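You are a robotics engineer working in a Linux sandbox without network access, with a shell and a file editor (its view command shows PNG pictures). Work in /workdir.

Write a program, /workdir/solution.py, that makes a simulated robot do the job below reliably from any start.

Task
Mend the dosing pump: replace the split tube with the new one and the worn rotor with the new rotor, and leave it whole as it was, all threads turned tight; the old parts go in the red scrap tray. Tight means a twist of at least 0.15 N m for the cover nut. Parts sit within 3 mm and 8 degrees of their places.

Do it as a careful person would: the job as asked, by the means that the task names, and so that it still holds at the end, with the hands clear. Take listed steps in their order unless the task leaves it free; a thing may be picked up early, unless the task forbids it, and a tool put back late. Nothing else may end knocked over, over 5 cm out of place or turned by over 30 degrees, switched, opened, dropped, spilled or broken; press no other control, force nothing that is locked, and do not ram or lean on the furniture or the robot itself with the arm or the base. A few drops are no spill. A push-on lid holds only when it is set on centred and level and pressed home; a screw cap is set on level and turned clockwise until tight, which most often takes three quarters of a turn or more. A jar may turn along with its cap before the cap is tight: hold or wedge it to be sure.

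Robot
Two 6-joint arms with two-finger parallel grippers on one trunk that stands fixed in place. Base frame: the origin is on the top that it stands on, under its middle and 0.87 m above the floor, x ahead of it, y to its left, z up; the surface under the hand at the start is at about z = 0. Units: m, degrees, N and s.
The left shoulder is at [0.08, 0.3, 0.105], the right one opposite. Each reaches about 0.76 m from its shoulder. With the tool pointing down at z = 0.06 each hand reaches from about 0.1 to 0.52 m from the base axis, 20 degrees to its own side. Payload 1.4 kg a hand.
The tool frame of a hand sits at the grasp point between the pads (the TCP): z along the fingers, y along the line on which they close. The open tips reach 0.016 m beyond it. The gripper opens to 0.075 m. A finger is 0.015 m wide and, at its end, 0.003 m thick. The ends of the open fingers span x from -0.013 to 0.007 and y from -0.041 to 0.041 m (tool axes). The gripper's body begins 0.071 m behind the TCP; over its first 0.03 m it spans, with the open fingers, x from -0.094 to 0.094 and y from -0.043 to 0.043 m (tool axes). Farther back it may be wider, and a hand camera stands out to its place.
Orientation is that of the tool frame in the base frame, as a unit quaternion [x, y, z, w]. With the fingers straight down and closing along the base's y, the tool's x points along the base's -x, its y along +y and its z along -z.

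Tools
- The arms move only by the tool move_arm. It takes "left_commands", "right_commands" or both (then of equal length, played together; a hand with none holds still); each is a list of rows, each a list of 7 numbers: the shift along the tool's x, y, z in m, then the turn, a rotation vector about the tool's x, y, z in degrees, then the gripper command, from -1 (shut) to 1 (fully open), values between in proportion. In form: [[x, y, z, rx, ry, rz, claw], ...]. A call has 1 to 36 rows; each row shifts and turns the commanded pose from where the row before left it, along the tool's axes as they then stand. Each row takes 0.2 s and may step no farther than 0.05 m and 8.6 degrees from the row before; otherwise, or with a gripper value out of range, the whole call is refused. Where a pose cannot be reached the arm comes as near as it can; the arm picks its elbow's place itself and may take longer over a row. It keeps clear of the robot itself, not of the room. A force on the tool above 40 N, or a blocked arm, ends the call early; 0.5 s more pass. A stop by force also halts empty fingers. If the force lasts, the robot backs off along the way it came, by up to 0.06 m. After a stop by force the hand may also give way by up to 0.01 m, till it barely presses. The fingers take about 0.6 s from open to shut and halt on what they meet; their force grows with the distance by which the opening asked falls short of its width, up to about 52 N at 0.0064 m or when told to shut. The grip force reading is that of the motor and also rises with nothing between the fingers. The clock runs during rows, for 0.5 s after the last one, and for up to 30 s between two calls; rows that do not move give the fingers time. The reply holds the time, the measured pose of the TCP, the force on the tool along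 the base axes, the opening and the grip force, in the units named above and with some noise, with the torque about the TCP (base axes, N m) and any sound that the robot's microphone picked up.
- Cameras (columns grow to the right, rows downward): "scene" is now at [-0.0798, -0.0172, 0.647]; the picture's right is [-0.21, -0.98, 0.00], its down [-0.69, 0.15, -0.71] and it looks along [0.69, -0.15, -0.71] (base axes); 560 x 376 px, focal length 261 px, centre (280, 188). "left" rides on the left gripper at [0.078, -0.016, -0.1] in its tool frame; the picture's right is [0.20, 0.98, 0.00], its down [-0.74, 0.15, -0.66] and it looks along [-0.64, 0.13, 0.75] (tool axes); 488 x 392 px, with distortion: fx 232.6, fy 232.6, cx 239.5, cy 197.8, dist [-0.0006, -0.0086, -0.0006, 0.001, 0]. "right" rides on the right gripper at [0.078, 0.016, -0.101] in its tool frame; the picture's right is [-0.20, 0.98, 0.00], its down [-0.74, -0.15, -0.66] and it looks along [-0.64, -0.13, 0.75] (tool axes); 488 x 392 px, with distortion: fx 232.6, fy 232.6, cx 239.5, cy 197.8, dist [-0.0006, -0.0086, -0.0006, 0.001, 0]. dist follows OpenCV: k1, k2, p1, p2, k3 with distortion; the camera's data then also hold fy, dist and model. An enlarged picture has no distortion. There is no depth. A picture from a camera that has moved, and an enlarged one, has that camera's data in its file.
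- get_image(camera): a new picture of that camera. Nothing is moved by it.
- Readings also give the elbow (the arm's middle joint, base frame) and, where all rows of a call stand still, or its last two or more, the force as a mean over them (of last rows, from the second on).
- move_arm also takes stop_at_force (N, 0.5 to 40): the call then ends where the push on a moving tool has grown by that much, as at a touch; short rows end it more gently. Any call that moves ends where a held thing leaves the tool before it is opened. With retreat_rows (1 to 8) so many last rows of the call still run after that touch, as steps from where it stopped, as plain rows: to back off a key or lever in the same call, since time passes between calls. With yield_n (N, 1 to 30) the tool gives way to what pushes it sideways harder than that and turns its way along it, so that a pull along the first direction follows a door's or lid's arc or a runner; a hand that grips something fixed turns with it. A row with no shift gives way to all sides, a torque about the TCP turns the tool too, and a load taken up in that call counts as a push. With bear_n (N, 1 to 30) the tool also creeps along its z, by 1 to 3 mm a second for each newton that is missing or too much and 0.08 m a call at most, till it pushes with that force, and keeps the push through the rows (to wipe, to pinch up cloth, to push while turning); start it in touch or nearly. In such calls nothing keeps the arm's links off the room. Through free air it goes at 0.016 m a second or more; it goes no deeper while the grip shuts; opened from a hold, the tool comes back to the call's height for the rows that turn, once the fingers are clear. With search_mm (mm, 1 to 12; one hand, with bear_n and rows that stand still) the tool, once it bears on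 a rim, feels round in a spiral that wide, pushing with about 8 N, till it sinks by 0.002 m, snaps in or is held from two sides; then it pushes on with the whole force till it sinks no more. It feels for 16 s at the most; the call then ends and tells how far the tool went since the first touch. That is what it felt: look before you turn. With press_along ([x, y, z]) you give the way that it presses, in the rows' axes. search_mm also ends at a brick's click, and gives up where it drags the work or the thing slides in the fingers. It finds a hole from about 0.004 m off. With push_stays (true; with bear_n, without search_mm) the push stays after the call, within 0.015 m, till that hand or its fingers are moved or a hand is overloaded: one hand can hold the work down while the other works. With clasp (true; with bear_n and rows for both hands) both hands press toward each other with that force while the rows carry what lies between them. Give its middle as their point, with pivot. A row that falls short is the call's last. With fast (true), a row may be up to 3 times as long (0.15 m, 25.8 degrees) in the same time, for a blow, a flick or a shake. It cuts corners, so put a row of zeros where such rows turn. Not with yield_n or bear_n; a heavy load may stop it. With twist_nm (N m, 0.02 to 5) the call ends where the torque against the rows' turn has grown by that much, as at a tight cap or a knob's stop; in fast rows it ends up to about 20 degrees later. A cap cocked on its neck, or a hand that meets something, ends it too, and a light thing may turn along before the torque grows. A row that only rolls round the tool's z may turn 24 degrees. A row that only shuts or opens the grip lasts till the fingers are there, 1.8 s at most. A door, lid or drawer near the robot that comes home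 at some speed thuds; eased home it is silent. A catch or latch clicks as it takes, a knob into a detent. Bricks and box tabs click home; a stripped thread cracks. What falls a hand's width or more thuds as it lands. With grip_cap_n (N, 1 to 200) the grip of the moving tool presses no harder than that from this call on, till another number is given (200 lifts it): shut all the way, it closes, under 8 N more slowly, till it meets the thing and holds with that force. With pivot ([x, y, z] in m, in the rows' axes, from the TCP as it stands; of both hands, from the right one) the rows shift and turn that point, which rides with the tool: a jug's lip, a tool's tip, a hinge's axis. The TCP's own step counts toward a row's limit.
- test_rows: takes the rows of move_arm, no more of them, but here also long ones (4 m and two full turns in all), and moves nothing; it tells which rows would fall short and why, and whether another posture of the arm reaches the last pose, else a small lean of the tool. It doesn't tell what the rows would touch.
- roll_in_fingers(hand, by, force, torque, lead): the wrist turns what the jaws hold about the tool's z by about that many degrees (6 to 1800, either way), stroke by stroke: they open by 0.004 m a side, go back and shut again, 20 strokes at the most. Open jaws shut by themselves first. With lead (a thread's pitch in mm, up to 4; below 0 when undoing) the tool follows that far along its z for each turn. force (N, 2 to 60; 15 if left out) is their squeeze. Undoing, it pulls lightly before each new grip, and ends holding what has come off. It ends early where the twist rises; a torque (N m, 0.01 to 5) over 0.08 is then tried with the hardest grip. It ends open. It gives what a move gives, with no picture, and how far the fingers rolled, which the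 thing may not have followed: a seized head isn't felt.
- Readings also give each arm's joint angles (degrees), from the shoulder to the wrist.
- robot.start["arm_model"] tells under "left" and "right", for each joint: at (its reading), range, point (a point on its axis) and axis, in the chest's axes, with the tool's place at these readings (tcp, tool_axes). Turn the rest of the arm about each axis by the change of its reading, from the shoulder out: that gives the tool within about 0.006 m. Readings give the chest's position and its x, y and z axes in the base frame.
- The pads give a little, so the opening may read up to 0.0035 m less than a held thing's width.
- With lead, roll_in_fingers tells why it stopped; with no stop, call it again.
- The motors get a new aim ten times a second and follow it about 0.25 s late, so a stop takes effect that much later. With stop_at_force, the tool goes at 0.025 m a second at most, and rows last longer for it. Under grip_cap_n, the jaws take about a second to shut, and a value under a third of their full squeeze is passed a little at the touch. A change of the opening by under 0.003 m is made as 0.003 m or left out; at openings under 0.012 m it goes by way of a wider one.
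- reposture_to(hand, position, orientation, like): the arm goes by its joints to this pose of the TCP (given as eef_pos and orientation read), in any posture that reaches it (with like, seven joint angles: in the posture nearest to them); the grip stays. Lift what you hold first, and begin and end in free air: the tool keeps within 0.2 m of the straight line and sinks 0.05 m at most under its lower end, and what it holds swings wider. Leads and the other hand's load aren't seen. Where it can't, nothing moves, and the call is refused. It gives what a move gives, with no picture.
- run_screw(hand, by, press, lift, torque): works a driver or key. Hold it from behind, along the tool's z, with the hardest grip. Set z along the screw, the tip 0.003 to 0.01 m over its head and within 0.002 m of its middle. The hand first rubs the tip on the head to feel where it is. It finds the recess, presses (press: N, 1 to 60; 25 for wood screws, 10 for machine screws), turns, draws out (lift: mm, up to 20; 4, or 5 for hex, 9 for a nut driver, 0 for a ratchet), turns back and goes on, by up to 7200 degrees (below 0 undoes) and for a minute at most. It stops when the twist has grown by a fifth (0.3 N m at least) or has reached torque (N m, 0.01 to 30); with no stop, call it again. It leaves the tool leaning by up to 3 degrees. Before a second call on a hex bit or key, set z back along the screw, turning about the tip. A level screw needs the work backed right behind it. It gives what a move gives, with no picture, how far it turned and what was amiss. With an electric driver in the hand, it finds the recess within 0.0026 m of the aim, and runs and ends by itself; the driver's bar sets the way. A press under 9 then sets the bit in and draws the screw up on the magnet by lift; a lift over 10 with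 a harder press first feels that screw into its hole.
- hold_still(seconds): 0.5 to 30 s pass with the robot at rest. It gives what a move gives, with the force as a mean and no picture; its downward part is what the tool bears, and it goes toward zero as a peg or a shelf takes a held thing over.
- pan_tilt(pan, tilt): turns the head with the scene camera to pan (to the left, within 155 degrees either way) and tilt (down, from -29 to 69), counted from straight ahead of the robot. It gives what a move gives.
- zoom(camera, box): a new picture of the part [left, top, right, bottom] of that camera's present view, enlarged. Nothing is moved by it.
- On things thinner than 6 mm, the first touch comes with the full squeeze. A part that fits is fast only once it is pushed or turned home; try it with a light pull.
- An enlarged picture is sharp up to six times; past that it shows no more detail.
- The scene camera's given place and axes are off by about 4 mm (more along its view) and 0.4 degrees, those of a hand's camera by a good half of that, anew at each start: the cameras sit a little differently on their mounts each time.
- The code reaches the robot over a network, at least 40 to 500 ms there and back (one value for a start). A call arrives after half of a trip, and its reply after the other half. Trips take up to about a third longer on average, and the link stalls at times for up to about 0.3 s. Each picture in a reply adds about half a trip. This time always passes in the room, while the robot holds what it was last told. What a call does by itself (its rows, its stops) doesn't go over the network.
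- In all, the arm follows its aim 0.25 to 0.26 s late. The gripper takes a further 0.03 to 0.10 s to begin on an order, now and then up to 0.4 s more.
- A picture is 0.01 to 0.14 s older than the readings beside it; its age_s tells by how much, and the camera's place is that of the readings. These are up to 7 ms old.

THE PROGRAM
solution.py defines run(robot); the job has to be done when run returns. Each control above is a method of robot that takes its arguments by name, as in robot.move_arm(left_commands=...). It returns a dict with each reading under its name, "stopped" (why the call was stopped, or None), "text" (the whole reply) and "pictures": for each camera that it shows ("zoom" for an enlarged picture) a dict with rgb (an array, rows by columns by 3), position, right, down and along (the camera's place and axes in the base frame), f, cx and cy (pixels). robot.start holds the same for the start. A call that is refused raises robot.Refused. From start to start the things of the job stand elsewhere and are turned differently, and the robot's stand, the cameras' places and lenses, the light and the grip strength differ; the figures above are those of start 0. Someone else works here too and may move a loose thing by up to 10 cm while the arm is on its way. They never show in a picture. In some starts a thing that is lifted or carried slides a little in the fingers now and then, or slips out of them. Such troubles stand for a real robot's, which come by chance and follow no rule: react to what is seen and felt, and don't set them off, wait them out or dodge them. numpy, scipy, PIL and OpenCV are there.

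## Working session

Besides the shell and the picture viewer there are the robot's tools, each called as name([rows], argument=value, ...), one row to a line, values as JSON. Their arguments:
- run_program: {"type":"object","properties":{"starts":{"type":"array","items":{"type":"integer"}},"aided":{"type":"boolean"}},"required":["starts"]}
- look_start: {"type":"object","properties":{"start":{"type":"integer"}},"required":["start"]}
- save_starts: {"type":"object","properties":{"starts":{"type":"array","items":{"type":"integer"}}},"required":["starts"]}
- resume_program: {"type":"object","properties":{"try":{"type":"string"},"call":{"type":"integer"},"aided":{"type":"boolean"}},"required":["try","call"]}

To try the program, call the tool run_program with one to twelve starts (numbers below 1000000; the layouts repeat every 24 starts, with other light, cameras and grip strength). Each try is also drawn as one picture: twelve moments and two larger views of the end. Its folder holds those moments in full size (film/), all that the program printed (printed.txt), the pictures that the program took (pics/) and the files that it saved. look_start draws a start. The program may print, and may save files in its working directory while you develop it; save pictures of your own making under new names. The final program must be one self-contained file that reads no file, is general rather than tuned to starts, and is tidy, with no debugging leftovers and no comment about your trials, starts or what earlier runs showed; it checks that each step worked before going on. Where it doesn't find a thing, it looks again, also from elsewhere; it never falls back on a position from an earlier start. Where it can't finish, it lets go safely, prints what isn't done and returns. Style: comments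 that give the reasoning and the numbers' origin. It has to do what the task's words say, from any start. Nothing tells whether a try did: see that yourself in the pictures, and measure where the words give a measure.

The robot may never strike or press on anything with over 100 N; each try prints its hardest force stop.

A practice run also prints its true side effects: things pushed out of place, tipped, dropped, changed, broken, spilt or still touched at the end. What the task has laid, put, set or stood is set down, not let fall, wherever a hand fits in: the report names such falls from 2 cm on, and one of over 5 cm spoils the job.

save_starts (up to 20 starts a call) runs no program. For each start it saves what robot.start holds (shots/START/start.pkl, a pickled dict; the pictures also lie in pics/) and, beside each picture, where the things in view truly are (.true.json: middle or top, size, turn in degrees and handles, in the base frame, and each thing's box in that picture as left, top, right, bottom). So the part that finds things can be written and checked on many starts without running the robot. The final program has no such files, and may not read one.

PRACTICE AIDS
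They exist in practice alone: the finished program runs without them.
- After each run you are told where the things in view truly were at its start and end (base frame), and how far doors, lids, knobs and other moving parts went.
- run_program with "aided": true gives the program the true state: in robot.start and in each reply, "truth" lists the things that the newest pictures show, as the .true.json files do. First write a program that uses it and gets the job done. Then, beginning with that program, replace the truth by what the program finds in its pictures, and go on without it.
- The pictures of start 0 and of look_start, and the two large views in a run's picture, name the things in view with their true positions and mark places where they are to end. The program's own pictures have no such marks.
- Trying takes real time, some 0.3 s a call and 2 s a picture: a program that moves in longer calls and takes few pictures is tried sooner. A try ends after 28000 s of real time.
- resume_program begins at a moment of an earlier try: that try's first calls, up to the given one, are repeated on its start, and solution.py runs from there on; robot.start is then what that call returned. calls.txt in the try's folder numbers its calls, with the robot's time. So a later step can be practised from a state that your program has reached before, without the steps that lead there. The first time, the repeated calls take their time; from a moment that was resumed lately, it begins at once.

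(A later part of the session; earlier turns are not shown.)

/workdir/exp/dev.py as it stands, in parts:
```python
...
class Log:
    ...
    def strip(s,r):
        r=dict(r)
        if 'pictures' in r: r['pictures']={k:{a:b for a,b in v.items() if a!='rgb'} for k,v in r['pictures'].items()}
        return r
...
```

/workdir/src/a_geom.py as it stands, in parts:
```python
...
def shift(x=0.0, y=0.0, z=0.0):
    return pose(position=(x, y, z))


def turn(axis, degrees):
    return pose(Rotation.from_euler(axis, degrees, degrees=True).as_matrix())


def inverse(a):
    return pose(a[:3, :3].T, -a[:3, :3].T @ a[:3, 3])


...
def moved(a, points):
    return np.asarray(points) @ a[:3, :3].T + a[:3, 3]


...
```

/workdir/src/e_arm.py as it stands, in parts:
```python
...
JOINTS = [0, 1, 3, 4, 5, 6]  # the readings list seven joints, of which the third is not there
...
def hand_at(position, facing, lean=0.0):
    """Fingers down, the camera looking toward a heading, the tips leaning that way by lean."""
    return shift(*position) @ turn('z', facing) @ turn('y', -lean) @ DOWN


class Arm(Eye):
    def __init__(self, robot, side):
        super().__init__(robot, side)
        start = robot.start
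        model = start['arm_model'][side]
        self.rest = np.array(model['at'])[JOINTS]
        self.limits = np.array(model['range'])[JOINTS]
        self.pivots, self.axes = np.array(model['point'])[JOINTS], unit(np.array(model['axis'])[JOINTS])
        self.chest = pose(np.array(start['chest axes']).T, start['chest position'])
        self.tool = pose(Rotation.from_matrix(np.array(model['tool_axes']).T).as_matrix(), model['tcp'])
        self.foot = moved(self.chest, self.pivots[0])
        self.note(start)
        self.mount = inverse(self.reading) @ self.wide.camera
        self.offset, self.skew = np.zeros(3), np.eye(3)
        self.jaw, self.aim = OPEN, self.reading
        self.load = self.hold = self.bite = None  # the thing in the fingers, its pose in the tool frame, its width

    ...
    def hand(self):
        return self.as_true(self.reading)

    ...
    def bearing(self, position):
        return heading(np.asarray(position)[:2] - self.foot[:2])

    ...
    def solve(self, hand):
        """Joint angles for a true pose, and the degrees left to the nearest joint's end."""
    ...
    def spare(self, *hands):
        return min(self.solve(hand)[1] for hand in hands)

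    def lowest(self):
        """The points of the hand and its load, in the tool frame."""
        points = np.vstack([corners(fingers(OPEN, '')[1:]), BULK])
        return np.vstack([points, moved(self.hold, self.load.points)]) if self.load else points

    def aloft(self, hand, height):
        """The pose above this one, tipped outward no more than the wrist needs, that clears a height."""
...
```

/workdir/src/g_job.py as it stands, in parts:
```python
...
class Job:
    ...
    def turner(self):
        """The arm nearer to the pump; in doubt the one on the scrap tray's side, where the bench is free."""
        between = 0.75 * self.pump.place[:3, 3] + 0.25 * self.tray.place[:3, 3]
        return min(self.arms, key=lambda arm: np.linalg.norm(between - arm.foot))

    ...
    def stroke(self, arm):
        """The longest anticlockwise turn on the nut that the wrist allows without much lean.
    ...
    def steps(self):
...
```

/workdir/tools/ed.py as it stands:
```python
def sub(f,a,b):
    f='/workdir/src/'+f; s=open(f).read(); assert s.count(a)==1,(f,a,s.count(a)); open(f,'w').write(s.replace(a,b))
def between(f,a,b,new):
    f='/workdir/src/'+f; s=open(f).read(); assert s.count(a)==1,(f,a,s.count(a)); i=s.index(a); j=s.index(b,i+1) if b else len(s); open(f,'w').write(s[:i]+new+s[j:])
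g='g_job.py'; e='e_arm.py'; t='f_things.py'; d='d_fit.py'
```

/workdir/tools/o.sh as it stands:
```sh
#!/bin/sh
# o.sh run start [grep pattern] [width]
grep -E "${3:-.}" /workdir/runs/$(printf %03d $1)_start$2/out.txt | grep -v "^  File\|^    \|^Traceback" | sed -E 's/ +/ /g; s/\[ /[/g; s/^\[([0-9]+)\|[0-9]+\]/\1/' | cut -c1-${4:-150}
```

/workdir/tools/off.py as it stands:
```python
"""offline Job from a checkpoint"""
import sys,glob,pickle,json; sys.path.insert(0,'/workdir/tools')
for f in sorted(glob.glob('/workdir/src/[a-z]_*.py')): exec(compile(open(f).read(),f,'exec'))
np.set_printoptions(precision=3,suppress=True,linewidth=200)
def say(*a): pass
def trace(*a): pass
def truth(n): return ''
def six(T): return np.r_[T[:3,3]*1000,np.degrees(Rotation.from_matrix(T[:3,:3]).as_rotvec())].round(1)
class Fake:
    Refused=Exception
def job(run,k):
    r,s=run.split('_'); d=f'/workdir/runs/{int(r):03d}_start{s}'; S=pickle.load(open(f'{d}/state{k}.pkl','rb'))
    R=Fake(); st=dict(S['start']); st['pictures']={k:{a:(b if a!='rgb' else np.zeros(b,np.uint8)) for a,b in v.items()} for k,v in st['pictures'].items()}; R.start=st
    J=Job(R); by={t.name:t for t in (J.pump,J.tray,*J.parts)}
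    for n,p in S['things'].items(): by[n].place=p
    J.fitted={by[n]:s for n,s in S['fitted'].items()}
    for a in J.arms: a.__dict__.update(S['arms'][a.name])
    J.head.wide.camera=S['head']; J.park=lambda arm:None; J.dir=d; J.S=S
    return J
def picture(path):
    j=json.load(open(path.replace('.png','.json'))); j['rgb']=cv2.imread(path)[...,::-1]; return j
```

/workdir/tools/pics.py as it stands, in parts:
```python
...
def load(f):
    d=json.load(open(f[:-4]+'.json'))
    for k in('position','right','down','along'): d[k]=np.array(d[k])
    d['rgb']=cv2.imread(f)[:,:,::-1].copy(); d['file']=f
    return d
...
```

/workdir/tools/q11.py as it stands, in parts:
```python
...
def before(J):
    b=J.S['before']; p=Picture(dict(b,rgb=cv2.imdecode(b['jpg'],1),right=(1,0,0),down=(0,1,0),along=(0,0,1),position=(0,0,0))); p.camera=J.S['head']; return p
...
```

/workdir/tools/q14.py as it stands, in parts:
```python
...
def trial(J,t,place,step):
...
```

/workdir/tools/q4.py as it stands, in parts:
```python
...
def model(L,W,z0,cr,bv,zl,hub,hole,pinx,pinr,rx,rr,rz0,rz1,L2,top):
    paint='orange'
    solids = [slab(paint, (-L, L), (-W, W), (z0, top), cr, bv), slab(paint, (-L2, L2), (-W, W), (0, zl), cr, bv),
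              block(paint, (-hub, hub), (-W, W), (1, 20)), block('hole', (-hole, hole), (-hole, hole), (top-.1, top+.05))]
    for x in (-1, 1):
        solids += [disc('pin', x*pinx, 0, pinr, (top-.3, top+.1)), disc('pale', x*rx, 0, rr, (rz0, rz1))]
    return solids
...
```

run_program(starts=[168,169,178,183,184,187,188,189,190,191], aided=true)

```text
start 168: the program ran to its end; ended at 976 s after 637 calls; force stops 0; side effects: none; picture: runs/033_start168/film.png
truly, at the start (base frame, m): dosing pump middle [0.334, -0.061, 0.051], turned -63.0 degrees; new tube middle [0.363, 0.189, 0.021], turned -17.0 degrees; new rotor middle [0.267, 0.274, 0.016], turned -123.0 degrees; pump cover middle [0.344, -0.056, 0.069], turned -63.0 degrees; cover nut middle [0.34, -0.058, 0.1], turned -63.0 degrees; split tube middle [0.325, -0.066, 0.063], turned -63.0 degrees; worn rotor middle [0.34, -0.058, 0.058], turned -63.0 degrees; red scrap tray top [0.435, -0.29, 0.004], turned -107.0 degrees; scrap tray middle [0.435, -0.29, 0.016], turned -107.0 degrees; spares tray middle [0.347, 0.194, 0.006], turned -91.0 degrees; pump leaflet middle [0.772, 0.038, 0.133], turned -103.0 degrees
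truly, at the end (base frame, m): dosing pump middle [0.334, -0.061, 0.051], turned -63.0 degrees; new tube middle [0.324, -0.066, 0.063], turned -63.0 degrees; new rotor middle [0.339, -0.058, 0.058], turned 117.0 degrees; pump cover middle [0.343, -0.057, 0.069], turned -63.0 degrees; cover nut middle [0.34, -0.058, 0.1], turned -33.0 degrees; split tube middle [0.405, -0.283, 0.021], turned 70.0 degrees; worn rotor middle [0.491, -0.308, 0.016], turned 70.0 degrees; red scrap tray top [0.435, -0.291, 0.004], turned -107.0 degrees; scrap tray middle [0.435, -0.291, 0.016], turned -107.0 degrees; spares tray middle [0.347, 0.194, 0.006], turned -91.0 degrees
The pump is mended, and the old parts are in the scrap tray.

start 169: the program ran to its end; ended at 1194 s after 831 calls; force stops 0; side effects: none; picture: runs/033_start169/film.png
truly, at the start (base frame, m): dosing pump middle [0.364, -0.018, 0.051], turned -105.0 degrees; new tube middle [0.391, 0.214, 0.021], turned 144.0 degrees; new rotor middle [0.268, 0.255, 0.016], turned -53.0 degrees; pump cover middle [0.374, -0.02, 0.069], turned -105.0 degrees; cover nut middle [0.37, -0.019, 0.1], turned -105.0 degrees; split tube middle [0.354, -0.015, 0.063], turned -105.0 degrees; worn rotor middle [0.37, -0.019, 0.058], turned -105.0 degrees; red scrap tray top [0.399, -0.257, 0.004], turned -88.0 degrees; scrap tray middle [0.399, -0.257, 0.016], turned -88.0 degrees; spares tray middle [0.381, 0.252, 0.006], turned -97.0 degrees; pump leaflet middle [0.753, 0.066, 0.133], turned -108.0 degrees
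truly, at the end (base frame, m): dosing pump middle [0.364, -0.018, 0.051], turned -105.0 degrees; new tube middle [0.355, -0.015, 0.063], turned -105.0 degrees; new rotor middle [0.371, -0.019, 0.058], turned -105.0 degrees; pump cover middle [0.375, -0.021, 0.069], turned -105.0 degrees; cover nut middle [0.37, -0.019, 0.1], turned -105.0 degrees; split tube middle [0.368, -0.259, 0.021], turned 107.0 degrees; worn rotor middle [0.461, -0.255, 0.016], turned 107.0 degrees; red scrap tray top [0.399, -0.257, 0.004], turned -88.0 degrees; spares tray middle [0.381, 0.252, 0.006], turned -97.0 degrees; scrap tray middle [0.399, -0.257, 0.016], turned -88.0 degrees
The pump is mended, and the old parts are in the scrap tray.

start 178: the program ran to its end; ended at 1122 s after 859 calls; force stops 0; side effects: none; picture: runs/033_start178/film.png
truly, at the start (base frame, m): dosing pump middle [0.391, -0.026, 0.051], turned -70.0 degrees; new tube middle [0.349, 0.217, 0.021], turned 57.0 degrees; new rotor middle [0.477, 0.201, 0.016], turned 110.0 degrees; pump cover middle [0.401, -0.022, 0.069], turned -70.0 degrees; cover nut middle [0.396, -0.023, 0.1], turned -70.0 degrees; split tube middle [0.381, -0.029, 0.063], turned -70.0 degrees; worn rotor middle [0.396, -0.023, 0.058], turned -70.0 degrees; red scrap tray top [0.345, -0.255, 0.004], turned -79.0 degrees; spares tray middle [0.378, 0.231, 0.006], turned -84.0 degrees; scrap tray middle [0.345, -0.255, 0.016], turned -79.0 degrees; pump leaflet middle [0.717, 0.068, 0.133], turned -101.0 degrees
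truly, at the end (base frame, m): dosing pump middle [0.391, -0.026, 0.051], turned -70.0 degrees; new tube middle [0.382, -0.029, 0.063], turned -70.0 degrees; new rotor middle [0.397, -0.024, 0.058], turned 110.0 degrees; pump cover middle [0.4, -0.022, 0.069], turned -69.0 degrees; cover nut middle [0.396, -0.024, 0.1], turned 90.0 degrees; split tube middle [0.315, -0.262, 0.021], turned 91.0 degrees; worn rotor middle [0.407, -0.245, 0.016], turned 91.0 degrees; red scrap tray top [0.345, -0.255, 0.004], turned -79.0 degrees; scrap tray middle [0.345, -0.255, 0.016], turned -79.0 degrees; spares tray middle [0.378, 0.231, 0.006], turned -84.0 degrees
The pump is mended, and the old parts are in the scrap tray.

start 183: the program ran to its end; ended at 1031 s after 655 calls; force stops 0; side effects: none; picture: runs/033_start183/film.png
truly, at the start (base frame, m): dosing pump middle [0.338, -0.042, 0.051], turned -86.0 degrees; new tube middle [0.417, 0.171, 0.021], turned -104.0 degrees; new rotor middle [0.304, 0.262, 0.016], turned -139.0 degrees; pump cover middle [0.348, -0.041, 0.069], turned -86.0 degrees; cover nut middle [0.344, -0.041, 0.1], turned -86.0 degrees; split tube middle [0.327, -0.042, 0.063], turned -86.0 degrees; worn rotor middle [0.344, -0.041, 0.058], turned -86.0 degrees; red scrap tray top [0.366, -0.257, 0.004], turned -93.0 degrees; scrap tray middle [0.366, -0.257, 0.016], turned -93.0 degrees; spares tray middle [0.413, 0.218, 0.006], turned -93.0 degrees; pump leaflet middle [0.73, -0.068, 0.133], turned -100.0 degrees
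truly, at the end (base frame, m): dosing pump middle [0.337, -0.041, 0.051], turned -87.0 degrees; new tube middle [0.327, -0.042, 0.063], turned -87.0 degrees; new rotor middle [0.343, -0.041, 0.058], turned 93.0 degrees; pump cover middle [0.348, -0.041, 0.069], turned -87.0 degrees; cover nut middle [0.343, -0.041, 0.1], turned 101.0 degrees; split tube middle [0.336, -0.257, 0.021], turned 91.0 degrees; worn rotor middle [0.427, -0.264, 0.016], turned 91.0 degrees; red scrap tray top [0.366, -0.257, 0.004], turned -93.0 degrees; scrap tray middle [0.366, -0.257, 0.016], turned -93.0 degrees; spares tray middle [0.413, 0.218, 0.006], turned -93.0 degrees
The pump is mended, and the old parts are in the scrap tray.

start 184: the program ran to its end; ended at 991 s after 727 calls; force stops 0; side effects: none; picture: runs/033_start184/film.png
truly, at the start (base frame, m): dosing pump middle [0.329, 0.01, 0.051], turned -113.0 degrees; new tube middle [0.403, 0.332, 0.021], turned 103.0 degrees; new rotor middle [0.287, 0.237, 0.016], turned 77.0 degrees; pump cover middle [0.338, 0.006, 0.069], turned -113.0 degrees; cover nut middle [0.334, 0.008, 0.1], turned -113.0 degrees; split tube middle [0.319, 0.014, 0.063], turned -113.0 degrees; worn rotor middle [0.334, 0.008, 0.058], turned -113.0 degrees; red scrap tray top [0.378, -0.255, 0.004], turned -95.0 degrees; spares tray middle [0.369, 0.273, 0.006], turned -88.0 degrees; scrap tray middle [0.378, -0.255, 0.016], turned -95.0 degrees; pump leaflet middle [0.751, 0.143, 0.133], turned -93.0 degrees
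truly, at the end (base frame, m): dosing pump middle [0.329, 0.01, 0.051], turned -113.0 degrees; new tube middle [0.32, 0.014, 0.063], turned -113.0 degrees; new rotor middle [0.334, 0.008, 0.058], turned 67.0 degrees; pump cover middle [0.338, 0.006, 0.069], turned -113.0 degrees; cover nut middle [0.334, 0.007, 0.1], turned 14.0 degrees; split tube middle [0.349, -0.258, 0.021], turned 92.0 degrees; worn rotor middle [0.439, -0.259, 0.016], turned 92.0 degrees; red scrap tray top [0.378, -0.255, 0.004], turned -95.0 degrees; spares tray middle [0.369, 0.273, 0.006], turned -88.0 degrees; scrap tray middle [0.378, -0.255, 0.016], turned -95.0 degrees
The pump is mended, and the old parts are in the scrap tray.

start 187: the program ran to its end; ended at 1209 s after 728 calls; force stops 0; side effects: none; picture: runs/033_start187/film.png
truly, at the start (base frame, m): dosing pump middle [0.261, 0.004, 0.051], turned -77.0 degrees; new tube middle [0.465, 0.261, 0.021], turned 70.0 degrees; new rotor middle [0.361, 0.268, 0.016], turned -106.0 degrees; pump cover middle [0.272, 0.006, 0.069], turned -77.0 degrees; cover nut middle [0.267, 0.005, 0.1], turned -77.0 degrees; split tube middle [0.251, 0.002, 0.063], turned -77.0 degrees; worn rotor middle [0.267, 0.005, 0.058], turned -77.0 degrees; red scrap tray top [0.427, -0.225, 0.004], turned -89.0 degrees; spares tray middle [0.447, 0.266, 0.006], turned -86.0 degrees; scrap tray middle [0.427, -0.225, 0.016], turned -89.0 degrees; pump leaflet middle [0.74, 0.131, 0.133], turned -90.0 degrees
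truly, at the end (base frame, m): dosing pump middle [0.261, 0.004, 0.051], turned -77.0 degrees; new tube middle [0.251, 0.003, 0.063], turned -77.0 degrees; new rotor middle [0.267, 0.005, 0.058], turned 104.0 degrees; pump cover middle [0.271, 0.007, 0.069], turned -76.0 degrees; cover nut middle [0.267, 0.006, 0.1], turned 110.0 degrees; split tube middle [0.396, -0.227, 0.021], turned 105.0 degrees; worn rotor middle [0.488, -0.224, 0.016], turned 104.0 degrees; red scrap tray top [0.427, -0.225, 0.004], turned -89.0 degrees; spares tray middle [0.446, 0.266, 0.006], turned -86.0 degrees; scrap tray middle [0.427, -0.225, 0.016], turned -89.0 degrees
The pump is mended, and the old parts are in the scrap tray.

start 188: the program ran to its end; ended at 1041 s after 770 calls; force stops 0; side effects: none; picture: runs/033_start188/film.png
truly, at the start (base frame, m): dosing pump middle [0.412, -0.061, 0.051], turned -96.0 degrees; new tube middle [0.343, 0.244, 0.021], turned 3.0 degrees; new rotor middle [0.261, 0.202, 0.016], turned -136.0 degrees; pump cover middle [0.423, -0.063, 0.069], turned -96.0 degrees; cover nut middle [0.418, -0.062, 0.1], turned -96.0 degrees; split tube middle [0.402, -0.06, 0.063], turned -96.0 degrees; worn rotor middle [0.418, -0.062, 0.058], turned -96.0 degrees; red scrap tray top [0.355, -0.26, 0.004], turned -83.0 degrees; scrap tray middle [0.355, -0.26, 0.016], turned -83.0 degrees; spares tray middle [0.361, 0.206, 0.006], turned -85.0 degrees; pump leaflet middle [0.69, 0.052, 0.133], turned -99.0 degrees
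truly, at the end (base frame, m): dosing pump middle [0.413, -0.061, 0.051], turned -96.0 degrees; new tube middle [0.403, -0.06, 0.063], turned -96.0 degrees; new rotor middle [0.419, -0.062, 0.058], turned -96.0 degrees; pump cover middle [0.424, -0.062, 0.069], turned -96.0 degrees; cover nut middle [0.419, -0.062, 0.1], turned 28.0 degrees; split tube middle [0.325, -0.262, 0.021], turned 92.0 degrees; worn rotor middle [0.416, -0.252, 0.016], turned 91.0 degrees; red scrap tray top [0.355, -0.26, 0.004], turned -83.0 degrees; scrap tray middle [0.355, -0.26, 0.016], turned -83.0 degrees; spares tray middle [0.361, 0.206, 0.006], turned -85.0 degrees
The pump is mended, and the old parts are in the scrap tray.

start 189: the program ran to its end; ended at 1118 s after 753 calls; force stops 0; side effects: none; picture: runs/033_start189/film.png
truly, at the start (base frame, m): dosing pump middle [0.304, -0.005, 0.051], turned -104.0 degrees; new tube middle [0.461, 0.247, 0.021], turned -3.0 degrees; new rotor middle [0.343, 0.225, 0.016], turned -161.0 degrees; pump cover middle [0.314, -0.007, 0.069], turned -104.0 degrees; cover nut middle [0.309, -0.006, 0.1], turned -104.0 degrees; split tube middle [0.294, -0.002, 0.063], turned -104.0 degrees; worn rotor middle [0.309, -0.006, 0.058], turned -104.0 degrees; red scrap tray top [0.431, -0.245, 0.004], turned -96.0 degrees; spares tray middle [0.419, 0.267, 0.006], turned -89.0 degrees; scrap tray middle [0.431, -0.245, 0.016], turned -96.0 degrees; pump leaflet middle [0.761, 0.107, 0.133], turned -75.0 degrees
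truly, at the end (base frame, m): dosing pump middle [0.304, -0.005, 0.051], turned -103.0 degrees; new tube middle [0.295, -0.003, 0.063], turned -103.0 degrees; new rotor middle [0.31, -0.007, 0.058], turned 77.0 degrees; pump cover middle [0.315, -0.008, 0.069], turned -104.0 degrees; cover nut middle [0.31, -0.007, 0.1], turned -117.0 degrees; split tube middle [0.417, -0.246, 0.021], turned -20.0 degrees; worn rotor middle [0.495, -0.251, 0.016], turned -110.0 degrees; red scrap tray top [0.432, -0.245, 0.004], turned -96.0 degrees; spares tray middle [0.419, 0.267, 0.006], turned -89.0 degrees; scrap tray middle [0.432, -0.245, 0.016], turned -96.0 degrees
The pump is mended, and the old parts are in the scrap tray.

start 190: the program ran to its end; ended at 1130 s after 741 calls; force stops 0; side effects: none; picture: runs/033_start190/film.png
truly, at the start (base frame, m): dosing pump middle [0.303, -0.005, 0.051], turned -122.0 degrees; new tube middle [0.485, 0.319, 0.021], turned -123.0 degrees; new rotor middle [0.335, 0.308, 0.016], turned -95.0 degrees; pump cover middle [0.312, -0.01, 0.069], turned -122.0 degrees; cover nut middle [0.309, -0.008, 0.1], turned -122.0 degrees; split tube middle [0.295, 0.001, 0.063], turned -122.0 degrees; worn rotor middle [0.309, -0.008, 0.058], turned -122.0 degrees; red scrap tray top [0.367, -0.239, 0.004], turned -84.0 degrees; spares tray middle [0.454, 0.265, 0.006], turned -90.0 degrees; scrap tray middle [0.367, -0.239, 0.016], turned -84.0 degrees; pump leaflet middle [0.721, 0.128, 0.133], turned -93.0 degrees
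truly, at the end (base frame, m): dosing pump middle [0.304, -0.005, 0.051], turned -122.0 degrees; new tube middle [0.295, 0.001, 0.063], turned -122.0 degrees; new rotor middle [0.309, -0.008, 0.058], turned 56.0 degrees; pump cover middle [0.313, -0.01, 0.069], turned -122.0 degrees; cover nut middle [0.309, -0.008, 0.1], turned 15.0 degrees; split tube middle [0.337, -0.246, 0.021], turned 94.0 degrees; worn rotor middle [0.429, -0.232, 0.016], turned 94.0 degrees; red scrap tray top [0.367, -0.239, 0.004], turned -84.0 degrees; scrap tray middle [0.367, -0.239, 0.016], turned -84.0 degrees; spares tray middle [0.454, 0.265, 0.006], turned -90.0 degrees
The pump is mended, and the old parts are in the scrap tray.

start 191: the program ran to its end; ended at 1175 s after 739 calls; force stops 0; side effects: none; picture: runs/033_start191/film.png
truly, at the start (base frame, m): dosing pump middle [0.261, -0.013, 0.051], turned -117.0 degrees; new tube middle [0.463, 0.315, 0.021], turned 86.0 degrees; new rotor middle [0.421, 0.234, 0.016], turned -180.0 degrees; pump cover middle [0.271, -0.018, 0.069], turned -117.0 degrees; cover nut middle [0.267, -0.016, 0.1], turned -117.0 degrees; split tube middle [0.252, -0.008, 0.063], turned -117.0 degrees; worn rotor middle [0.267, -0.016, 0.058], turned -117.0 degrees; red scrap tray top [0.378, -0.242, 0.004], turned -75.0 degrees; spares tray middle [0.416, 0.272, 0.006], turned -92.0 degrees; scrap tray middle [0.378, -0.242, 0.016], turned -75.0 degrees; pump leaflet middle [0.758, -0.089, 0.133], turned -84.0 degrees
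truly, at the end (base frame, m): dosing pump middle [0.261, -0.013, 0.051], turned -117.0 degrees; new tube middle [0.253, -0.009, 0.063], turned -117.0 degrees; new rotor middle [0.267, -0.016, 0.058], turned 64.0 degrees; pump cover middle [0.271, -0.018, 0.069], turned -116.0 degrees; cover nut middle [0.267, -0.016, 0.1], turned -30.0 degrees; split tube middle [0.347, -0.254, 0.021], turned 108.0 degrees; worn rotor middle [0.437, -0.231, 0.016], turned 107.0 degrees; red scrap tray top [0.378, -0.242, 0.004], turned -75.0 degrees; spares tray middle [0.416, 0.272, 0.006], turned -92.0 degrees; scrap tray middle [0.378, -0.242, 0.016], turned -75.0 degrees
The pump is mended, and the old parts are in the scrap tray.
```

```bash
cd /workdir; tools/final.sh; for s in 168 169 178 183 184 187 188 189 190 191; do echo -n "$s: "; grep -h SHOVED runs/033_start$s/out.txt | sed -E 's/.*SHOVED (new |pump |cover )?([a-z]+) .*\(\[([-0-9.]+), ([-0-9.]+).*/\2(\3,\4)/' | tr '\n' ' '; echo; done; python3 tools/sum.py 33 | grep -v "MISSED.* sight < reach_round" | cut -c1-150; grep -h "plan" runs/033*/out.txt | awk '$7>=34 || $8>=34' | cut -c1-110 | head -20
```

```text
1554 lines []
168: tube(0.273,0.148) rotor(0.23,0.189) cover(0.543,-0.078) nut(0.235,-0.288) 
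169: tube(0.455,0.234) rotor(0.271,0.176) cover(0.258,-0.492) nut(0.231,-0.241) 
178: tube(0.419,0.246) rotor(0.58,0.188) cover(0.558,-0.253) nut(0.233,-0.154) 
183: tube(0.483,0.205) rotor(0.201,0.167) cover(0.553,-0.155) nut(0.188,-0.272) 
184: tube(0.422,0.234) rotor(0.258,0.319) cover(0.559,-0.124) nut(0.228,-0.224) 
187: tube(0.505,0.297) rotor(0.516,0.266) cover(0.564,0.076) nut(0.214,-0.258) 
188: tube(0.457,0.168) rotor(0.18,0.103) cover(0.215,-0.078) nut(0.598,-0.329) 
189: tube(0.422,0.347) rotor(0.508,0.231) cover(0.565,0.062) nut(0.228,-0.283) 
190: tube(0.527,0.213) rotor(0.239,0.223) cover(0.557,-0.129) nut(0.339,-0.125) 
191: tube(0.41,0.316) rotor(0.526,0.301) cover(0.568,-0.105) nut(0.567,-0.162) 
168 | catches  | low {'sight new rotor': 0.2, 'sight pump cover': 0.41, 'sight cover nut': 0.25} | stops 1 cinch 3 0.47
      622 call 424 move_arm right hand out of reach, approached as far as the arm can: row 6 (row 6: joint 4 at its end 
      668 SLID pump cover 0.4 0.9 -0.1 0. -0.1 -3.9
169 | catches  | low {'sight new rotor': 0.11, 'sight pump cover': 0.43, 'sight cover nut': 0.34} | stops 1 cinch 7 0.49
      407 MISSED None reach_round < move < put_in None
      via tube
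      748 MISSED pump cover sight < set_down < move ([0.535, -0.059, 0.023], -105.0, 0)
      750 call 546 move_arm right hand out of reach, approached as far as the arm can: row 1 (row 1: the arm can't take 
      800 MISSED None set_down < move None
      803 call 578 move_arm right hand out of reach, approached as far as the arm can: row 10 (row 10: the arm can't tak
178 | catches rotor>0:4 | low {'sight new tube': 0.15, 'sight new rotor': 0.22, 'sight pump cover': 0.22, 'sight cover nut': 0.4} | stops 1 cinch 9 0.
      392 MISSED None reach_round < move < put_in None
      483 MISSED None carry < set_down < move None
      484 call 400 move_arm left hand out of reach, approached as far as the arm can: row 1 (row 1: the arm can't take t
      486 call 401 move_arm left hand out of reach, approached as far as the arm can: row 5 (row 5: the arm can't take t
      488 MISSED None carry < set_down < move None
      490 call 403 move_arm left hand out of reach, approached as far as the arm can: row 7 (row 7: joint 4 at its end (
183 | catches  | low {'sight new tube': 0.18, 'sight new rotor': 0.08, 'sight pump cover': 0.3, 'sight cover nut': 0.19} | stops 1 cinch 5 0.51
184 | catches tube>0:4 | low {'pump': 0.61, 'sight new tube': 0.18, 'sight new rotor': 0.06, 'sight pump cover': 0.3, 'sight cover nut': 0.37} | stops
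      451 SLID new rotor 0.3 -0.2 -4.4 0.3 -0.9 0.5
      529 SLID new rotor 0.7 -0.1 -3.9 0.1 -0.8 0.4
      609 call 463 move_arm right hand out of reach, approached as far as the arm can: row 4 (row 4: the arm can't take 
      652 call 486 move_arm STOP stopped in row 8 (right hand): the held thing left the tool; the commanded pose is now 
187 | catches  | low {'sight new rotor': 0.06, 'sight pump cover': 0.27, 'sight cover nut': 0.18} | stops 1 cinch 6 0.62
      403 MISSED None reach_round < move < put_in None
      406 call 266 move_arm left hand out of reach, approached as far as the arm can: row 7 (row 7: joint 4 at its end (
      654 call 385 move_arm left hand out of reach, approached as far as the arm can: row 7 (row 7: joint 4 at its end (
188 | catches cover>18:9 | low {'sight new tube': 0.05, 'sight new rotor': 0.06, 'sight pump cover': 0.28, 'sight cover nut': 0.39} | stops 1 cinch 8 
      236 SLID pump cover -0.2 4.4 -4.9 -0.5 -1.1 2.8
      514 call 387 move_arm right hand out of reach, approached as far as the arm can: row 5 (row 5: the arm can't take 
      675 SLID pump cover -0.2 -2.2 -10.2 -5.2 -0.5 3.2
      693 SLID pump cover 0.1 4.4 -3. 1.1 -0.1 2. 
189 | catches cover>0:4 nut>6:5 | low {'sight new tube': 0.12, 'sight new rotor': 0.0, 'sight pump cover': 0.33, 'sight cover nut': 0.18} | stops 1 ci
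      208 call 132 move_arm left hand out of reach, approached as far as the arm can: row 1 (row 1: the arm can't take t
      208 MISSED None carry < set_down < move < lay_by < take_off None
      209 call 133 move_arm left hand out of reach, approached as far as the arm can: row 2 (row 2: the arm can't take t
190 | catches  | low {'sight new tube': 0.17, 'sight new rotor': 0.07, 'sight pump cover': 0.22, 'sight cover nut': 0.23} | stops 2 cinch 6 0.48
      579 call 400 move_arm STOP heard: thud | stopped in row 7 (left hand): the held thing left the tool; the commanded
      579 LOST new rotor ([0.276, 0.186, 0.014], -84.0, 14)
      579 MISSED new rotor check_load < carry < lower_in < insert < move < put_in ([0.276, 0.186, 0.014], -84.0, 14)
      741 call 505 move_arm right hand out of reach, approached as far as the arm can: row 5 (row 5: joint 4 at its end 
191 | catches  | low {'sight new rotor': 0.07, 'sight pump cover': 0.23, 'sight cover nut': 0.22} | stops 1 cinch 7 0.45
      416 MISSED None reach_round < move < put_in None
      420 call 271 move_arm left hand out of reach, approached as far as the arm can: row 6 (row 6: joint 4 at its end (
      769 call 496 move_arm right hand out of reach, approached as far as the arm can: row 4 (row 4: joint 4 at its end 
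      935 call 608 move_arm right hand out of reach, approached as far as the arm can: row 10 (row 10: joint 4 at its en
```

```bash
cd /workdir; tools/o.sh 33 169 "plan|MISSED|SHOVED|call |set |search" 260 | awk '$1>=700 && $1<=900'; echo; tools/o.sh 33 189 "plan|MISSED|call |set |STEP" 260 | awk '$1<=240';  echo; tools/o.sh 33 178 "plan|MISSED|call |set |SHOVED" 260 | awk '$1>=440 && $1<=540'
```

```text
703 === STEP 7 put the cover on after call 511
710 plan pump cover right 90 30 30 0.038 [528.5 -56.4 3.8 -0.2 -0.3 -105.6] True
748 MISSED pump cover sight < set_down < move ([0.535, -0.059, 0.023], -105.0, 0)
750 call 546 move_arm right hand out of reach, approached as far as the arm can: row 1 (row 1: the arm can't take that pose from this posture; short by 0.007 m and 0.0 degrees)
757 #91 search pump cover 0.9 [36] 0.84 ([0.538, -0.065, 0.024], -105, 0) ([0.535, -0.059, 0.023], -105.0, 0)
757 plan pump cover right -250 30 30 0.038 [554. -63.6 1.4 -0.1 -0. -105.1] True
800 MISSED None set_down < move None
803 call 578 move_arm right hand out of reach, approached as far as the arm can: row 10 (row 10: the arm can't take that pose from this posture; short by 0.007 m and 0.0 degrees)
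840 SHOVED pump cover [0.543, -0.117, 0.026] ([0.258, -0.492, 0.134], -147.0, 18)
840 plan pump cover right -250 12 30 0.0363 [372.6 -23.4 47.9 0.1 -0.1 -105.4] True
875 === STEP 8 put the nut on after call 618
881 plan cover nut right 36 18 18 0.029 [227. -241.8 1.1 1. 0.1 -106.8] True

0 === STEP 0 look over the bench after call 0
8 === STEP 1 take the nut off after call 15
155 plan cover nut right -98 3 4 0.029 [280. -180. 0. -0. -0. -134.3] True
171 set cover nut [0.2 1.6 0.8 -0.4 1.2 -1.8] ([0.282, -0.189, 0.009], -125.0, 0)
171 === STEP 2 take the cover off after call 111
179 plan pump cover left 90 24 24 0.038 [480.6 -36.4 0. -0. -0. -104. ] True
208 call 132 move_arm left hand out of reach, approached as far as the arm can: row 1 (row 1: the arm can't take that pose from this posture; short by 0.008 m and 1.0 degrees)
208 MISSED None carry < set_down < move < lay_by < take_off None
209 call 133 move_arm left hand out of reach, approached as far as the arm can: row 2 (row 2: the arm can't take that pose from this posture; short by 0.007 m and 0.0 degrees)
209 plan pump cover left 90 23 24 0.0367 [490.6 3.6 0. -0. -0. -103.9] True
223 set pump cover [-0.7 -0.2 1.4 0.2 0.3 -0.3] ([0.498, -0.001, 0.023], -103.0, 0)
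223 === STEP 3 scrap the worn rotor after call 146
223 plan worn rotor right -180 6 6 0.02 [490.7 -242. 5.2 0.2 -0. -109.8] True

454 === STEP 6 fit the new rotor after call 375
460 plan new rotor left -180 24 24 0.02 [591.1 170.9 2.7 0. 0. 109.3] True
483 MISSED None carry < set_down < move None
484 call 400 move_arm left hand out of reach, approached as far as the arm can: row 1 (row 1: the arm can't take that pose from this posture; short by 0.006 m and 0.0 degrees)
484 plan new rotor left -180 23 23 0.0193 [591.4 214.3 3.6 0.5 -0.9 107.7] True
486 call 401 move_arm left hand out of reach, approached as far as the arm can: row 5 (row 5: the arm can't take that pose from this posture; short by 0.024 m and 2.0 degrees)
488 MISSED None carry < set_down < move None
490 call 403 move_arm left hand out of reach, approached as far as the arm can: row 7 (row 7: joint 4 at its end (1 is at the shoulder); short by 0.006 m and 0.0 degrees)
490 plan new rotor left -180 29 23 0.0193 [591.4 254.3 3.6 0.5 -0.9 107.7] True
495 MISSED None carry < set_down < move None
496 call 409 move_arm left hand out of reach, approached as far as the arm can: row 3 (row 3: joint 4 at its end (1 is at the shoulder); short by 0.007 m and 0.0 degrees)
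496 plan new rotor left -180 26 23 0.0193 [591.4 294.3 3.6 0.5 -0.9 107.7] True
498 call 410 move_arm left hand out of reach, approached as far as the arm can: row 3 (row 3: joint 4 at its end (1 is at the shoulder); short by 0.019 m and 3.0 degrees)
499 MISSED None carry < set_down < move None
500 call 412 move_arm left hand out of reach, approached as far as the arm can: row 3 (row 3: joint 4 at its end (1 is at the shoulder); short by 0.007 m and 1.0 degrees)
500 plan new rotor left -180 22 24 0.0193 [480. 302.5 0. 0. 0. 107.9] False
515 set new rotor [0.2 -0.5 3.5 -0.4 -1.1 0.1] ([0.469, 0.282, 0.016], 108.0, 0)
520 plan new rotor left -90 24 24 0.051 [590.4 202.9 3.5 0.8 -1.1 107.9] True
```

```bash
cd /workdir/tools; python3 - <<'P'
from off import *
J=job('32_36',3); print(J.right.limits.T, J.right.pivots, J.right.foot)
n=0
for d in sorted(glob.glob('/workdir/runs/0[23][0-9]*')):
    try: items=pickle.load(open(d+'/log.pkl','rb'))
    except Exception: continue
    for i,(nm,kw,r) in enumerate(items):
        if "can't take that pose" in r.get('text',''):
            s='left' if 'left_commands' in kw else 'right'
            p=np.array(r[s+'_eef_pos']); n+=1
            if n%2: print(d[14:],i,s,np.array(r[s+'_joint angles'])[JOINTS],p,r['text'].split('short by')[1][:26].strip())
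P
```

```text
[[-148.  -88.    2.  -88.    2. -118.]
 [ 173.  118.  175.   88.  178.  118.]] [[ 0.06  -0.3   -0.041]
 [ 0.08  -0.3    0.   ]
 [ 0.197 -0.299  0.237]
 [ 0.449 -0.298  0.254]
 [ 0.486 -0.298  0.179]
 [ 0.446 -0.298  0.145]] [ 0.06  -0.3    0.064]
026_start105 372 left [ 60.9  64.6  16.8  69.9  78.2 -19.9] [ 0.32  -0.208  0.084] 0.011 m and 0.0 degrees)
027_start121 180 right [26.1 64.5 16.3 84.  99.4 18.5] [ 0.527 -0.086  0.075] 0.01 m and 1.0 degrees)
r
033_start169 546 right [ 30.1  63.9  17.4  82.1 111.5  39.6] [ 0.533 -0.067  0.079] 0.007 m and 0.0 degrees)
033_start178 400 left [ 12.8  67.5  18.   78.5  69.5 -55. ] [0.587 0.155 0.045] 0.006 m and 0.0 degrees)
033_start184 463 right [31.1 59.7 18.6 77.  93.8 13.7] [ 0.52  -0.023  0.11 ] 0.007 m and 0.0 degrees)
033_start189 132 left [39.4 63.6 17.5 80.5 99.7 23. ] [ 0.474 -0.026  0.078] 0.008 m and 1.0 degrees)
033_start189 495 left [34.8 57.9 22.4 78.3 97.  18.3] [0.494 0.006 0.106] 0.008 m and 0.0 degrees)
```

```bash
cd /workdir/tools; python3 - <<'P'
from ed import *
sub(e,"""        self.limits = np.array(model['range'])[JOINTS]
""","""        self.limits = np.array(model['range'], float)[JOINTS]
        self.limits[2, 0] = 31  # the elbow is straight at 13 degrees; this keeps 7 mm of stretch to make up for sag
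""")
P
cat > q17.py <<'P'
"""plans of the unmoved things with old and new elbow limit"""
from off import *
from q11 import before
from q14 import trial
for run in sys.argv[1:]:
    row=[]
    for lim in (2,31):
        out=[]
        for k,name in ((5,'new_tube'),(6,'new_rotor'),(7,'cover'),(8,'nut')):
            try: J=job(run,k); pic=before(J)
            except Exception: continue
            J.head.photo=lambda *a:pic; J.latest=pic
            for a in J.arms: a.limits[2,0]=lim
            t=getattr(J,name); ok,log=trial(J,t,t.place,J.steps()[k][1]); out.append(' '.join(log))
        out.append(str([round(float(v)) for v in J.stroke(J.turner())])); row.append(out)
    print(run,row[1],'' if row[0]==row[1] else [a for a,b in zip(*row) if a!=b],flush=True)
P
export OMP_NUM_THREADS=1 OPENBLAS_NUM_THREADS=1
python3 q17.py $(for s in $(seq 36 47); do echo 32_$s; done) > ../tmp/l1.txt 2>&1 & python3 q17.py $(for s in 96 97 98 99 101 102 103 104 105 106 107; do echo 26_$s; done) 24_100 > ../tmp/l2.txt 2>&1; wait; cat ../tmp/l[12].txt | tr -d "'"
```

```text
32_36 [l11/11, l20/17, r38/7, r29/3 arc232, [4, 46, 262]] 
32_37 [l11/0 via l26/17, l20/0 via r20/30, r38/10, r29/8 arc184, [8, 30, 206]] 
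32_38 [l26/0, l20/0, r38/18, r29/3 arc232, [4, 30, 246]] [r38/12]
32_39 [l11/11, l20/12, r38/17, r29/3 arc232, [4, 20, 236]] 
32_40 [l11/0, l20/12, r38/18, r29/7 arc184, [8, 61, 229]] 
32_41 [l26/0, l20/5, r38/9, r29/7 arc184, [8, 54, 230]] 
32_42 [l11/0, l20/24, r38/0, r29/0 arc240, [0, 82, 298]] 
32_43 [l11/5, l20/6, l38/12, r29/1 arc232, [0, 24, 240]] 
32_44 [l11/23, r20/23, r38/12, r29/12 arc168, [12, 46, 206]] 
32_45 [l11/6, l20/12, r38/12, r29/5 arc232, [4, 45, 261]] 
32_46 [l11/0, l20/0, r38/23, r29/4 arc224, [4, 64, 272]] 
32_47 [l11/0, l20/6, r38/11, r29/4 arc224, [4, 63, 255]] 
26_96 [l11/11, l20/12, r38/18, r29/2 arc232, [4, -2, 214]] 
26_97 [l11/0 via l26/12, l20/17, r38/24, r29/23 arc136, [24, 71, 207]] 
26_98 [l11/18, l20/12, r38/17, r29/3 arc232, [4, -5, 211]] 
26_99 [l11/18, l20/17, r38/0, [4, 22, 238]] 
26_101 [l26/0, l20/0, r38/2, r29/1 arc240, [0, 65, 281]] 
26_102 [l11/11, l20/18, r38/6, r29/5 arc232, [4, 22, 238]] 
26_103 [l11/5, l20/6, r38/5, r29/0 arc240, [0, 2, 218]] 
26_104 [l26/18, l20/12, r38/5, r29/3 arc232, [4, 19, 235]] 
26_105 [l11/0, l20/0, r38/9, r29/4 arc232, [4, 58, 274]] 
26_106 [l11/18, l20/17, r38/17, r29/17 arc144, [16, 34, 178]] 
26_107 [[16, 34, 178]] 
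24_100 [l11/6, l20/0, r38/6, r29/1 arc232, [0, 61, 277]] 
```

```bash
cd /workdir/tools; export OMP_NUM_THREADS=1 OPENBLAS_NUM_THREADS=1
(python3 q14.py 3 5 $(for s in $(seq 36 47); do echo 32_$s; done) > ../tmp/sw1.txt 2>&1 &
python3 q14.py 4 5 $(for s in $(seq 96 107); do echo 26_$s; done) 24_100 > ../tmp/sw2.txt 2>&1 & wait); cat ../tmp/sw[12].txt | cut -c1-3 | sort | uniq -c; grep -hv "^ok" ../tmp/sw[12].txt | cut -c1-200
```

```text
      3 BAD
    452 ok 
BAD 32_36 new_rotor [0.22 0.24] [0.184 0.283] 92 ['Trouble("a place is out of the left arm\'s reach")'] 6
BAD 32_39 nut [ 0.21 -0.19] [ 0.172 -0.263] -69 ['Trouble("a place is out of the right arm\'s reach")'] 12
BAD 26_103 nut [ 0.25 -0.26] [ 0.166 -0.309] -15 ['r29/31', 'Trouble("a place is out of the right arm\'s reach")'] 5
```

```bash
cd /workdir/tools; python3 - <<'P'
from off import *
J=job('32_36',3); a=J.right; a.offset*=0
for r in np.arange(0.09,0.19,0.01):
    row=[]
    for lean in (-32,-24,-16,-8,0,6,12):
        h=hand_at(a.foot*(1,1,0)+(r,0,0.02),0,lean); s=min(a.spare(h),a.spare(shift(z=0.045)@h))
        res=''
        for H in (0.12,0.15):
            try: a.aloft(h,H); res+='y'
            except Trouble: res+='N'
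        row.append('%4d%s'%(s,res))
    print(round(r,2),*row, a.solve(hand_at(a.foot*(1,1,0)+(r,0,0.14),0,0))[0].round())
P
```

```text
0.09    9yy   12yy   14yy   16yy   18yy   19yy   18yy [ -3. -33. 124.  86.  88.  -1.]
0.1    9yy   12yy   15yy   17yy   19yy   20yy   19yy [ -2. -31. 123.  85.  88.  -1.]
0.11    9yy   12yy   15yy   18yy   21yy   22yy   20yy [ -2. -28. 122.  84.  88.  -0.]
0.12    9yy   12yy   16yy   19yy   22yy   24yy   21yy [ -2. -26. 121.  83.  88.  -0.]
0.13    9yy   12yy   16yy   20yy   23yy   25yy   22yy [ -2. -24. 120.  82.  88.  -0.]
0.14    8yy   12yy   16yy   20yy   24yy   27yy   23yy [ -2. -22. 118.  81.  88.  -0.]
0.15    8yy   12yy   16yy   21yy   25yy   28yy   25yy [ -2. -19. 117.  80.  88.   0.]
0.16    7yy   12yy   17yy   21yy   26yy   29yy   26yy [ -2. -17. 115.  79.  88.   0.]
0.17    6yy   11yy   16yy   21yy   26yy   30yy   28yy [ -2. -15. 114.  79.  88.   0.]
0.18    6yy   11yy   16yy   22yy   27yy   31yy   29yy [ -2. -13. 112.  78.  88.   0.]
```

```bash
cd /workdir/tools; python3 - <<'P'
from off import *
from q11 import before
from q14 import trial
orig=Arm.aloft
def aloft(self,hand,height):
    try: return orig(self,hand,height)
    except Trouble:
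        print(self.name,hand[:3,3],'z',hand[:3,2],'x',hand[:3,0],self.solve(hand))
        about = shift(*hand[:3, 3]) @ turn('z', self.bearing(hand[:3, 3]))
        for tip in (-24,-16,-8,0,8,24,48):
            t=about@turn('y',-tip)@inverse(about)@hand; t=shift(z=max(0,height-moved(t,self.lowest())[:,2].min()))@t; s=self.solve(t); print('  ',tip,s[0].round(),round(s[1]))
        raise
Arm.aloft=aloft
for run,k,name,xy,yaw in (('32_36',6,'new_rotor',(0.184,0.283),92),('32_39',8,'nut',(0.172,-0.263),-69),('26_103',8,'nut',(0.166,-0.309),-15)):
    J=job(run,k); pic=before(J); J.head.photo=lambda *a:pic; J.latest=pic; t=getattr(J,name)
    print(trial(J,t,shift(*xy,t.place[2,3])@turn('z',yaw),J.steps()[k][1]))
P
```

```text
left [0.184 0.28  0.071] z [-0.014  0.406 -0.914] x [-0.032  0.913  0.407] (array([ 43.332, -11.08 , 132.859,  74.366, 104.514, -38.834]), 13.633680536234465)
   -24 [ 35.   1. 110. 103.  96. -52.] -15
   -16 [ 38.  -4. 113.  98.  98. -48.] -10
   -8 [ 40.  -9. 116.  94. 101. -44.] -6
   0 [ 43. -14. 120.  90. 105. -39.] -2
   8 [ 47. -18. 121.  88. 108. -33.] 0
   24 [ 57. -26. 125.  87. 118. -21.] 1
   48 [ 75. -31. 131.  90. 137.   7.] -2
(False, ['Trouble("a place is out of the left arm\'s reach")'])
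right [ 0.173 -0.259  0.068] z [-0.137 -0.512 -0.848] x [-0.219 -0.819  0.53 ] (array([ 46.193,  -0.83 , 129.303,  76.816, 100.92 , -22.278]), 11.18401041606073)
   -24 [ 42.   8. 107. 109.  95. -34.] -21
   -16 [ 43.   4. 111. 103.  97. -30.] -15
   -8 [ 44.  -0. 115.  97.  99. -26.] -9
   0 [ 46.  -5. 117.  93. 101. -22.] -5
   8 [ 49. -11. 118.  92. 104. -18.] -4
   24 [ 55. -20. 121.  89. 111.  -8.] -1
   48 [ 72. -31. 126.  89. 127.  15.] -1
(False, ['Trouble("a place is out of the right arm\'s reach")'])
right [ 0.186 -0.314  0.064] z [-0.137  0.512 -0.848] x [-0.219  0.819  0.53 ] (array([-41.104,   3.685, 129.978,  76.151,  72.114,  32.131]), 11.848516215723137)
   -24 [-36.  11. 110. 106.  78.  44.] -18
   -16 [-37.   7. 114. 101.  77.  40.] -13
   -8 [-39.   3. 117.  96.  75.  36.] -8
   0 [-41.  -2. 119.  93.  72.  32.] -5
   8 [-44.  -7. 121.  90.  69.  28.] -2
   24 [-50. -16. 125.  88.  62.  18.] 0
   48 [-64. -26. 131.  87.  48.  -3.] 1
(False, ['r29/32', 'Trouble("a place is out of the right arm\'s reach")'])
```

```bash
cd /workdir/tools; python3 - <<'P'
from ed import *
sub(e,"""        about = shift(*hand[:3, 3]) @ turn('z', self.bearing(hand[:3, 3]))
""","""        wrist = moved(hand, (0, 0, -0.165))  # where the last two joints' axes meet
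        about = shift(*hand[:3, 3]) @ turn('z', self.bearing(wrist))
""")
P
export OMP_NUM_THREADS=1 OPENBLAS_NUM_THREADS=1
(python3 q14.py 3 10 $(for s in $(seq 36 47); do echo 32_$s; done) > ../tmp/sw1.txt 2>&1 &
python3 q14.py 4 10 $(for s in $(seq 96 107); do echo 26_$s; done) 24_100 > ../tmp/sw2.txt 2>&1 & wait); cat ../tmp/sw[12].txt | cut -c1-3 | sort | uniq -c; grep -hv "^ok" ../tmp/sw[12].txt | cut -c1-200
```

```text
Still running in the background as job /tmp/bash_jobs.1000/1cf89205e3fd (pid 9687).
```

```bash
cd /workdir; cat /tmp/bash_jobs.1000/1cf89205e3fd/stdout; cat tmp/sw[12].txt | grep -o "arc[0-9]*" | sort | uniq -c | sort -k1,1n | head -8;  cat tmp/sw[12].txt | grep -E "arc[0-9]{1,2}'" | cut -c1-120
```

```text
      1 BAD
    909 ok 
BAD 32_43 new_tube [0.47 0.26] [0.496 0.197] 77 ["Trouble('the new tube is out of reach')"] 9
      1 arc152
      1 arc24
      1 arc32
      1 arc40
      1 arc72
      3 arc160
      3 arc192
      3 arc48
ok  32_37 nut [ 0.31 -0.17] [ 0.294 -0.077] -112 ['r29/0', 'arc32'] 1
ok  32_39 nut [ 0.21 -0.19] [ 0.171 -0.254] -92 ['r29/8', 'arc48'] 0
ok  32_39 nut [ 0.21 -0.19] [ 0.174 -0.251] -75 ['r29/8', 'arc48'] 0
ok  32_39 nut [ 0.21 -0.19] [ 0.165 -0.234] -88 ['r29/8', 'arc48'] 0
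ok  32_41 nut [ 0.25 -0.18] [ 0.285 -0.116] -98 ['r29/1', 'arc40'] 1
ok  32_44 nut [ 0.53 -0.24] [ 0.539 -0.314] -89 ['r29/0', 'arc24'] 1
ok  26_103 nut [ 0.25 -0.26] [ 0.175 -0.249] 13 ['r29/7', 'arc72'] 0
```

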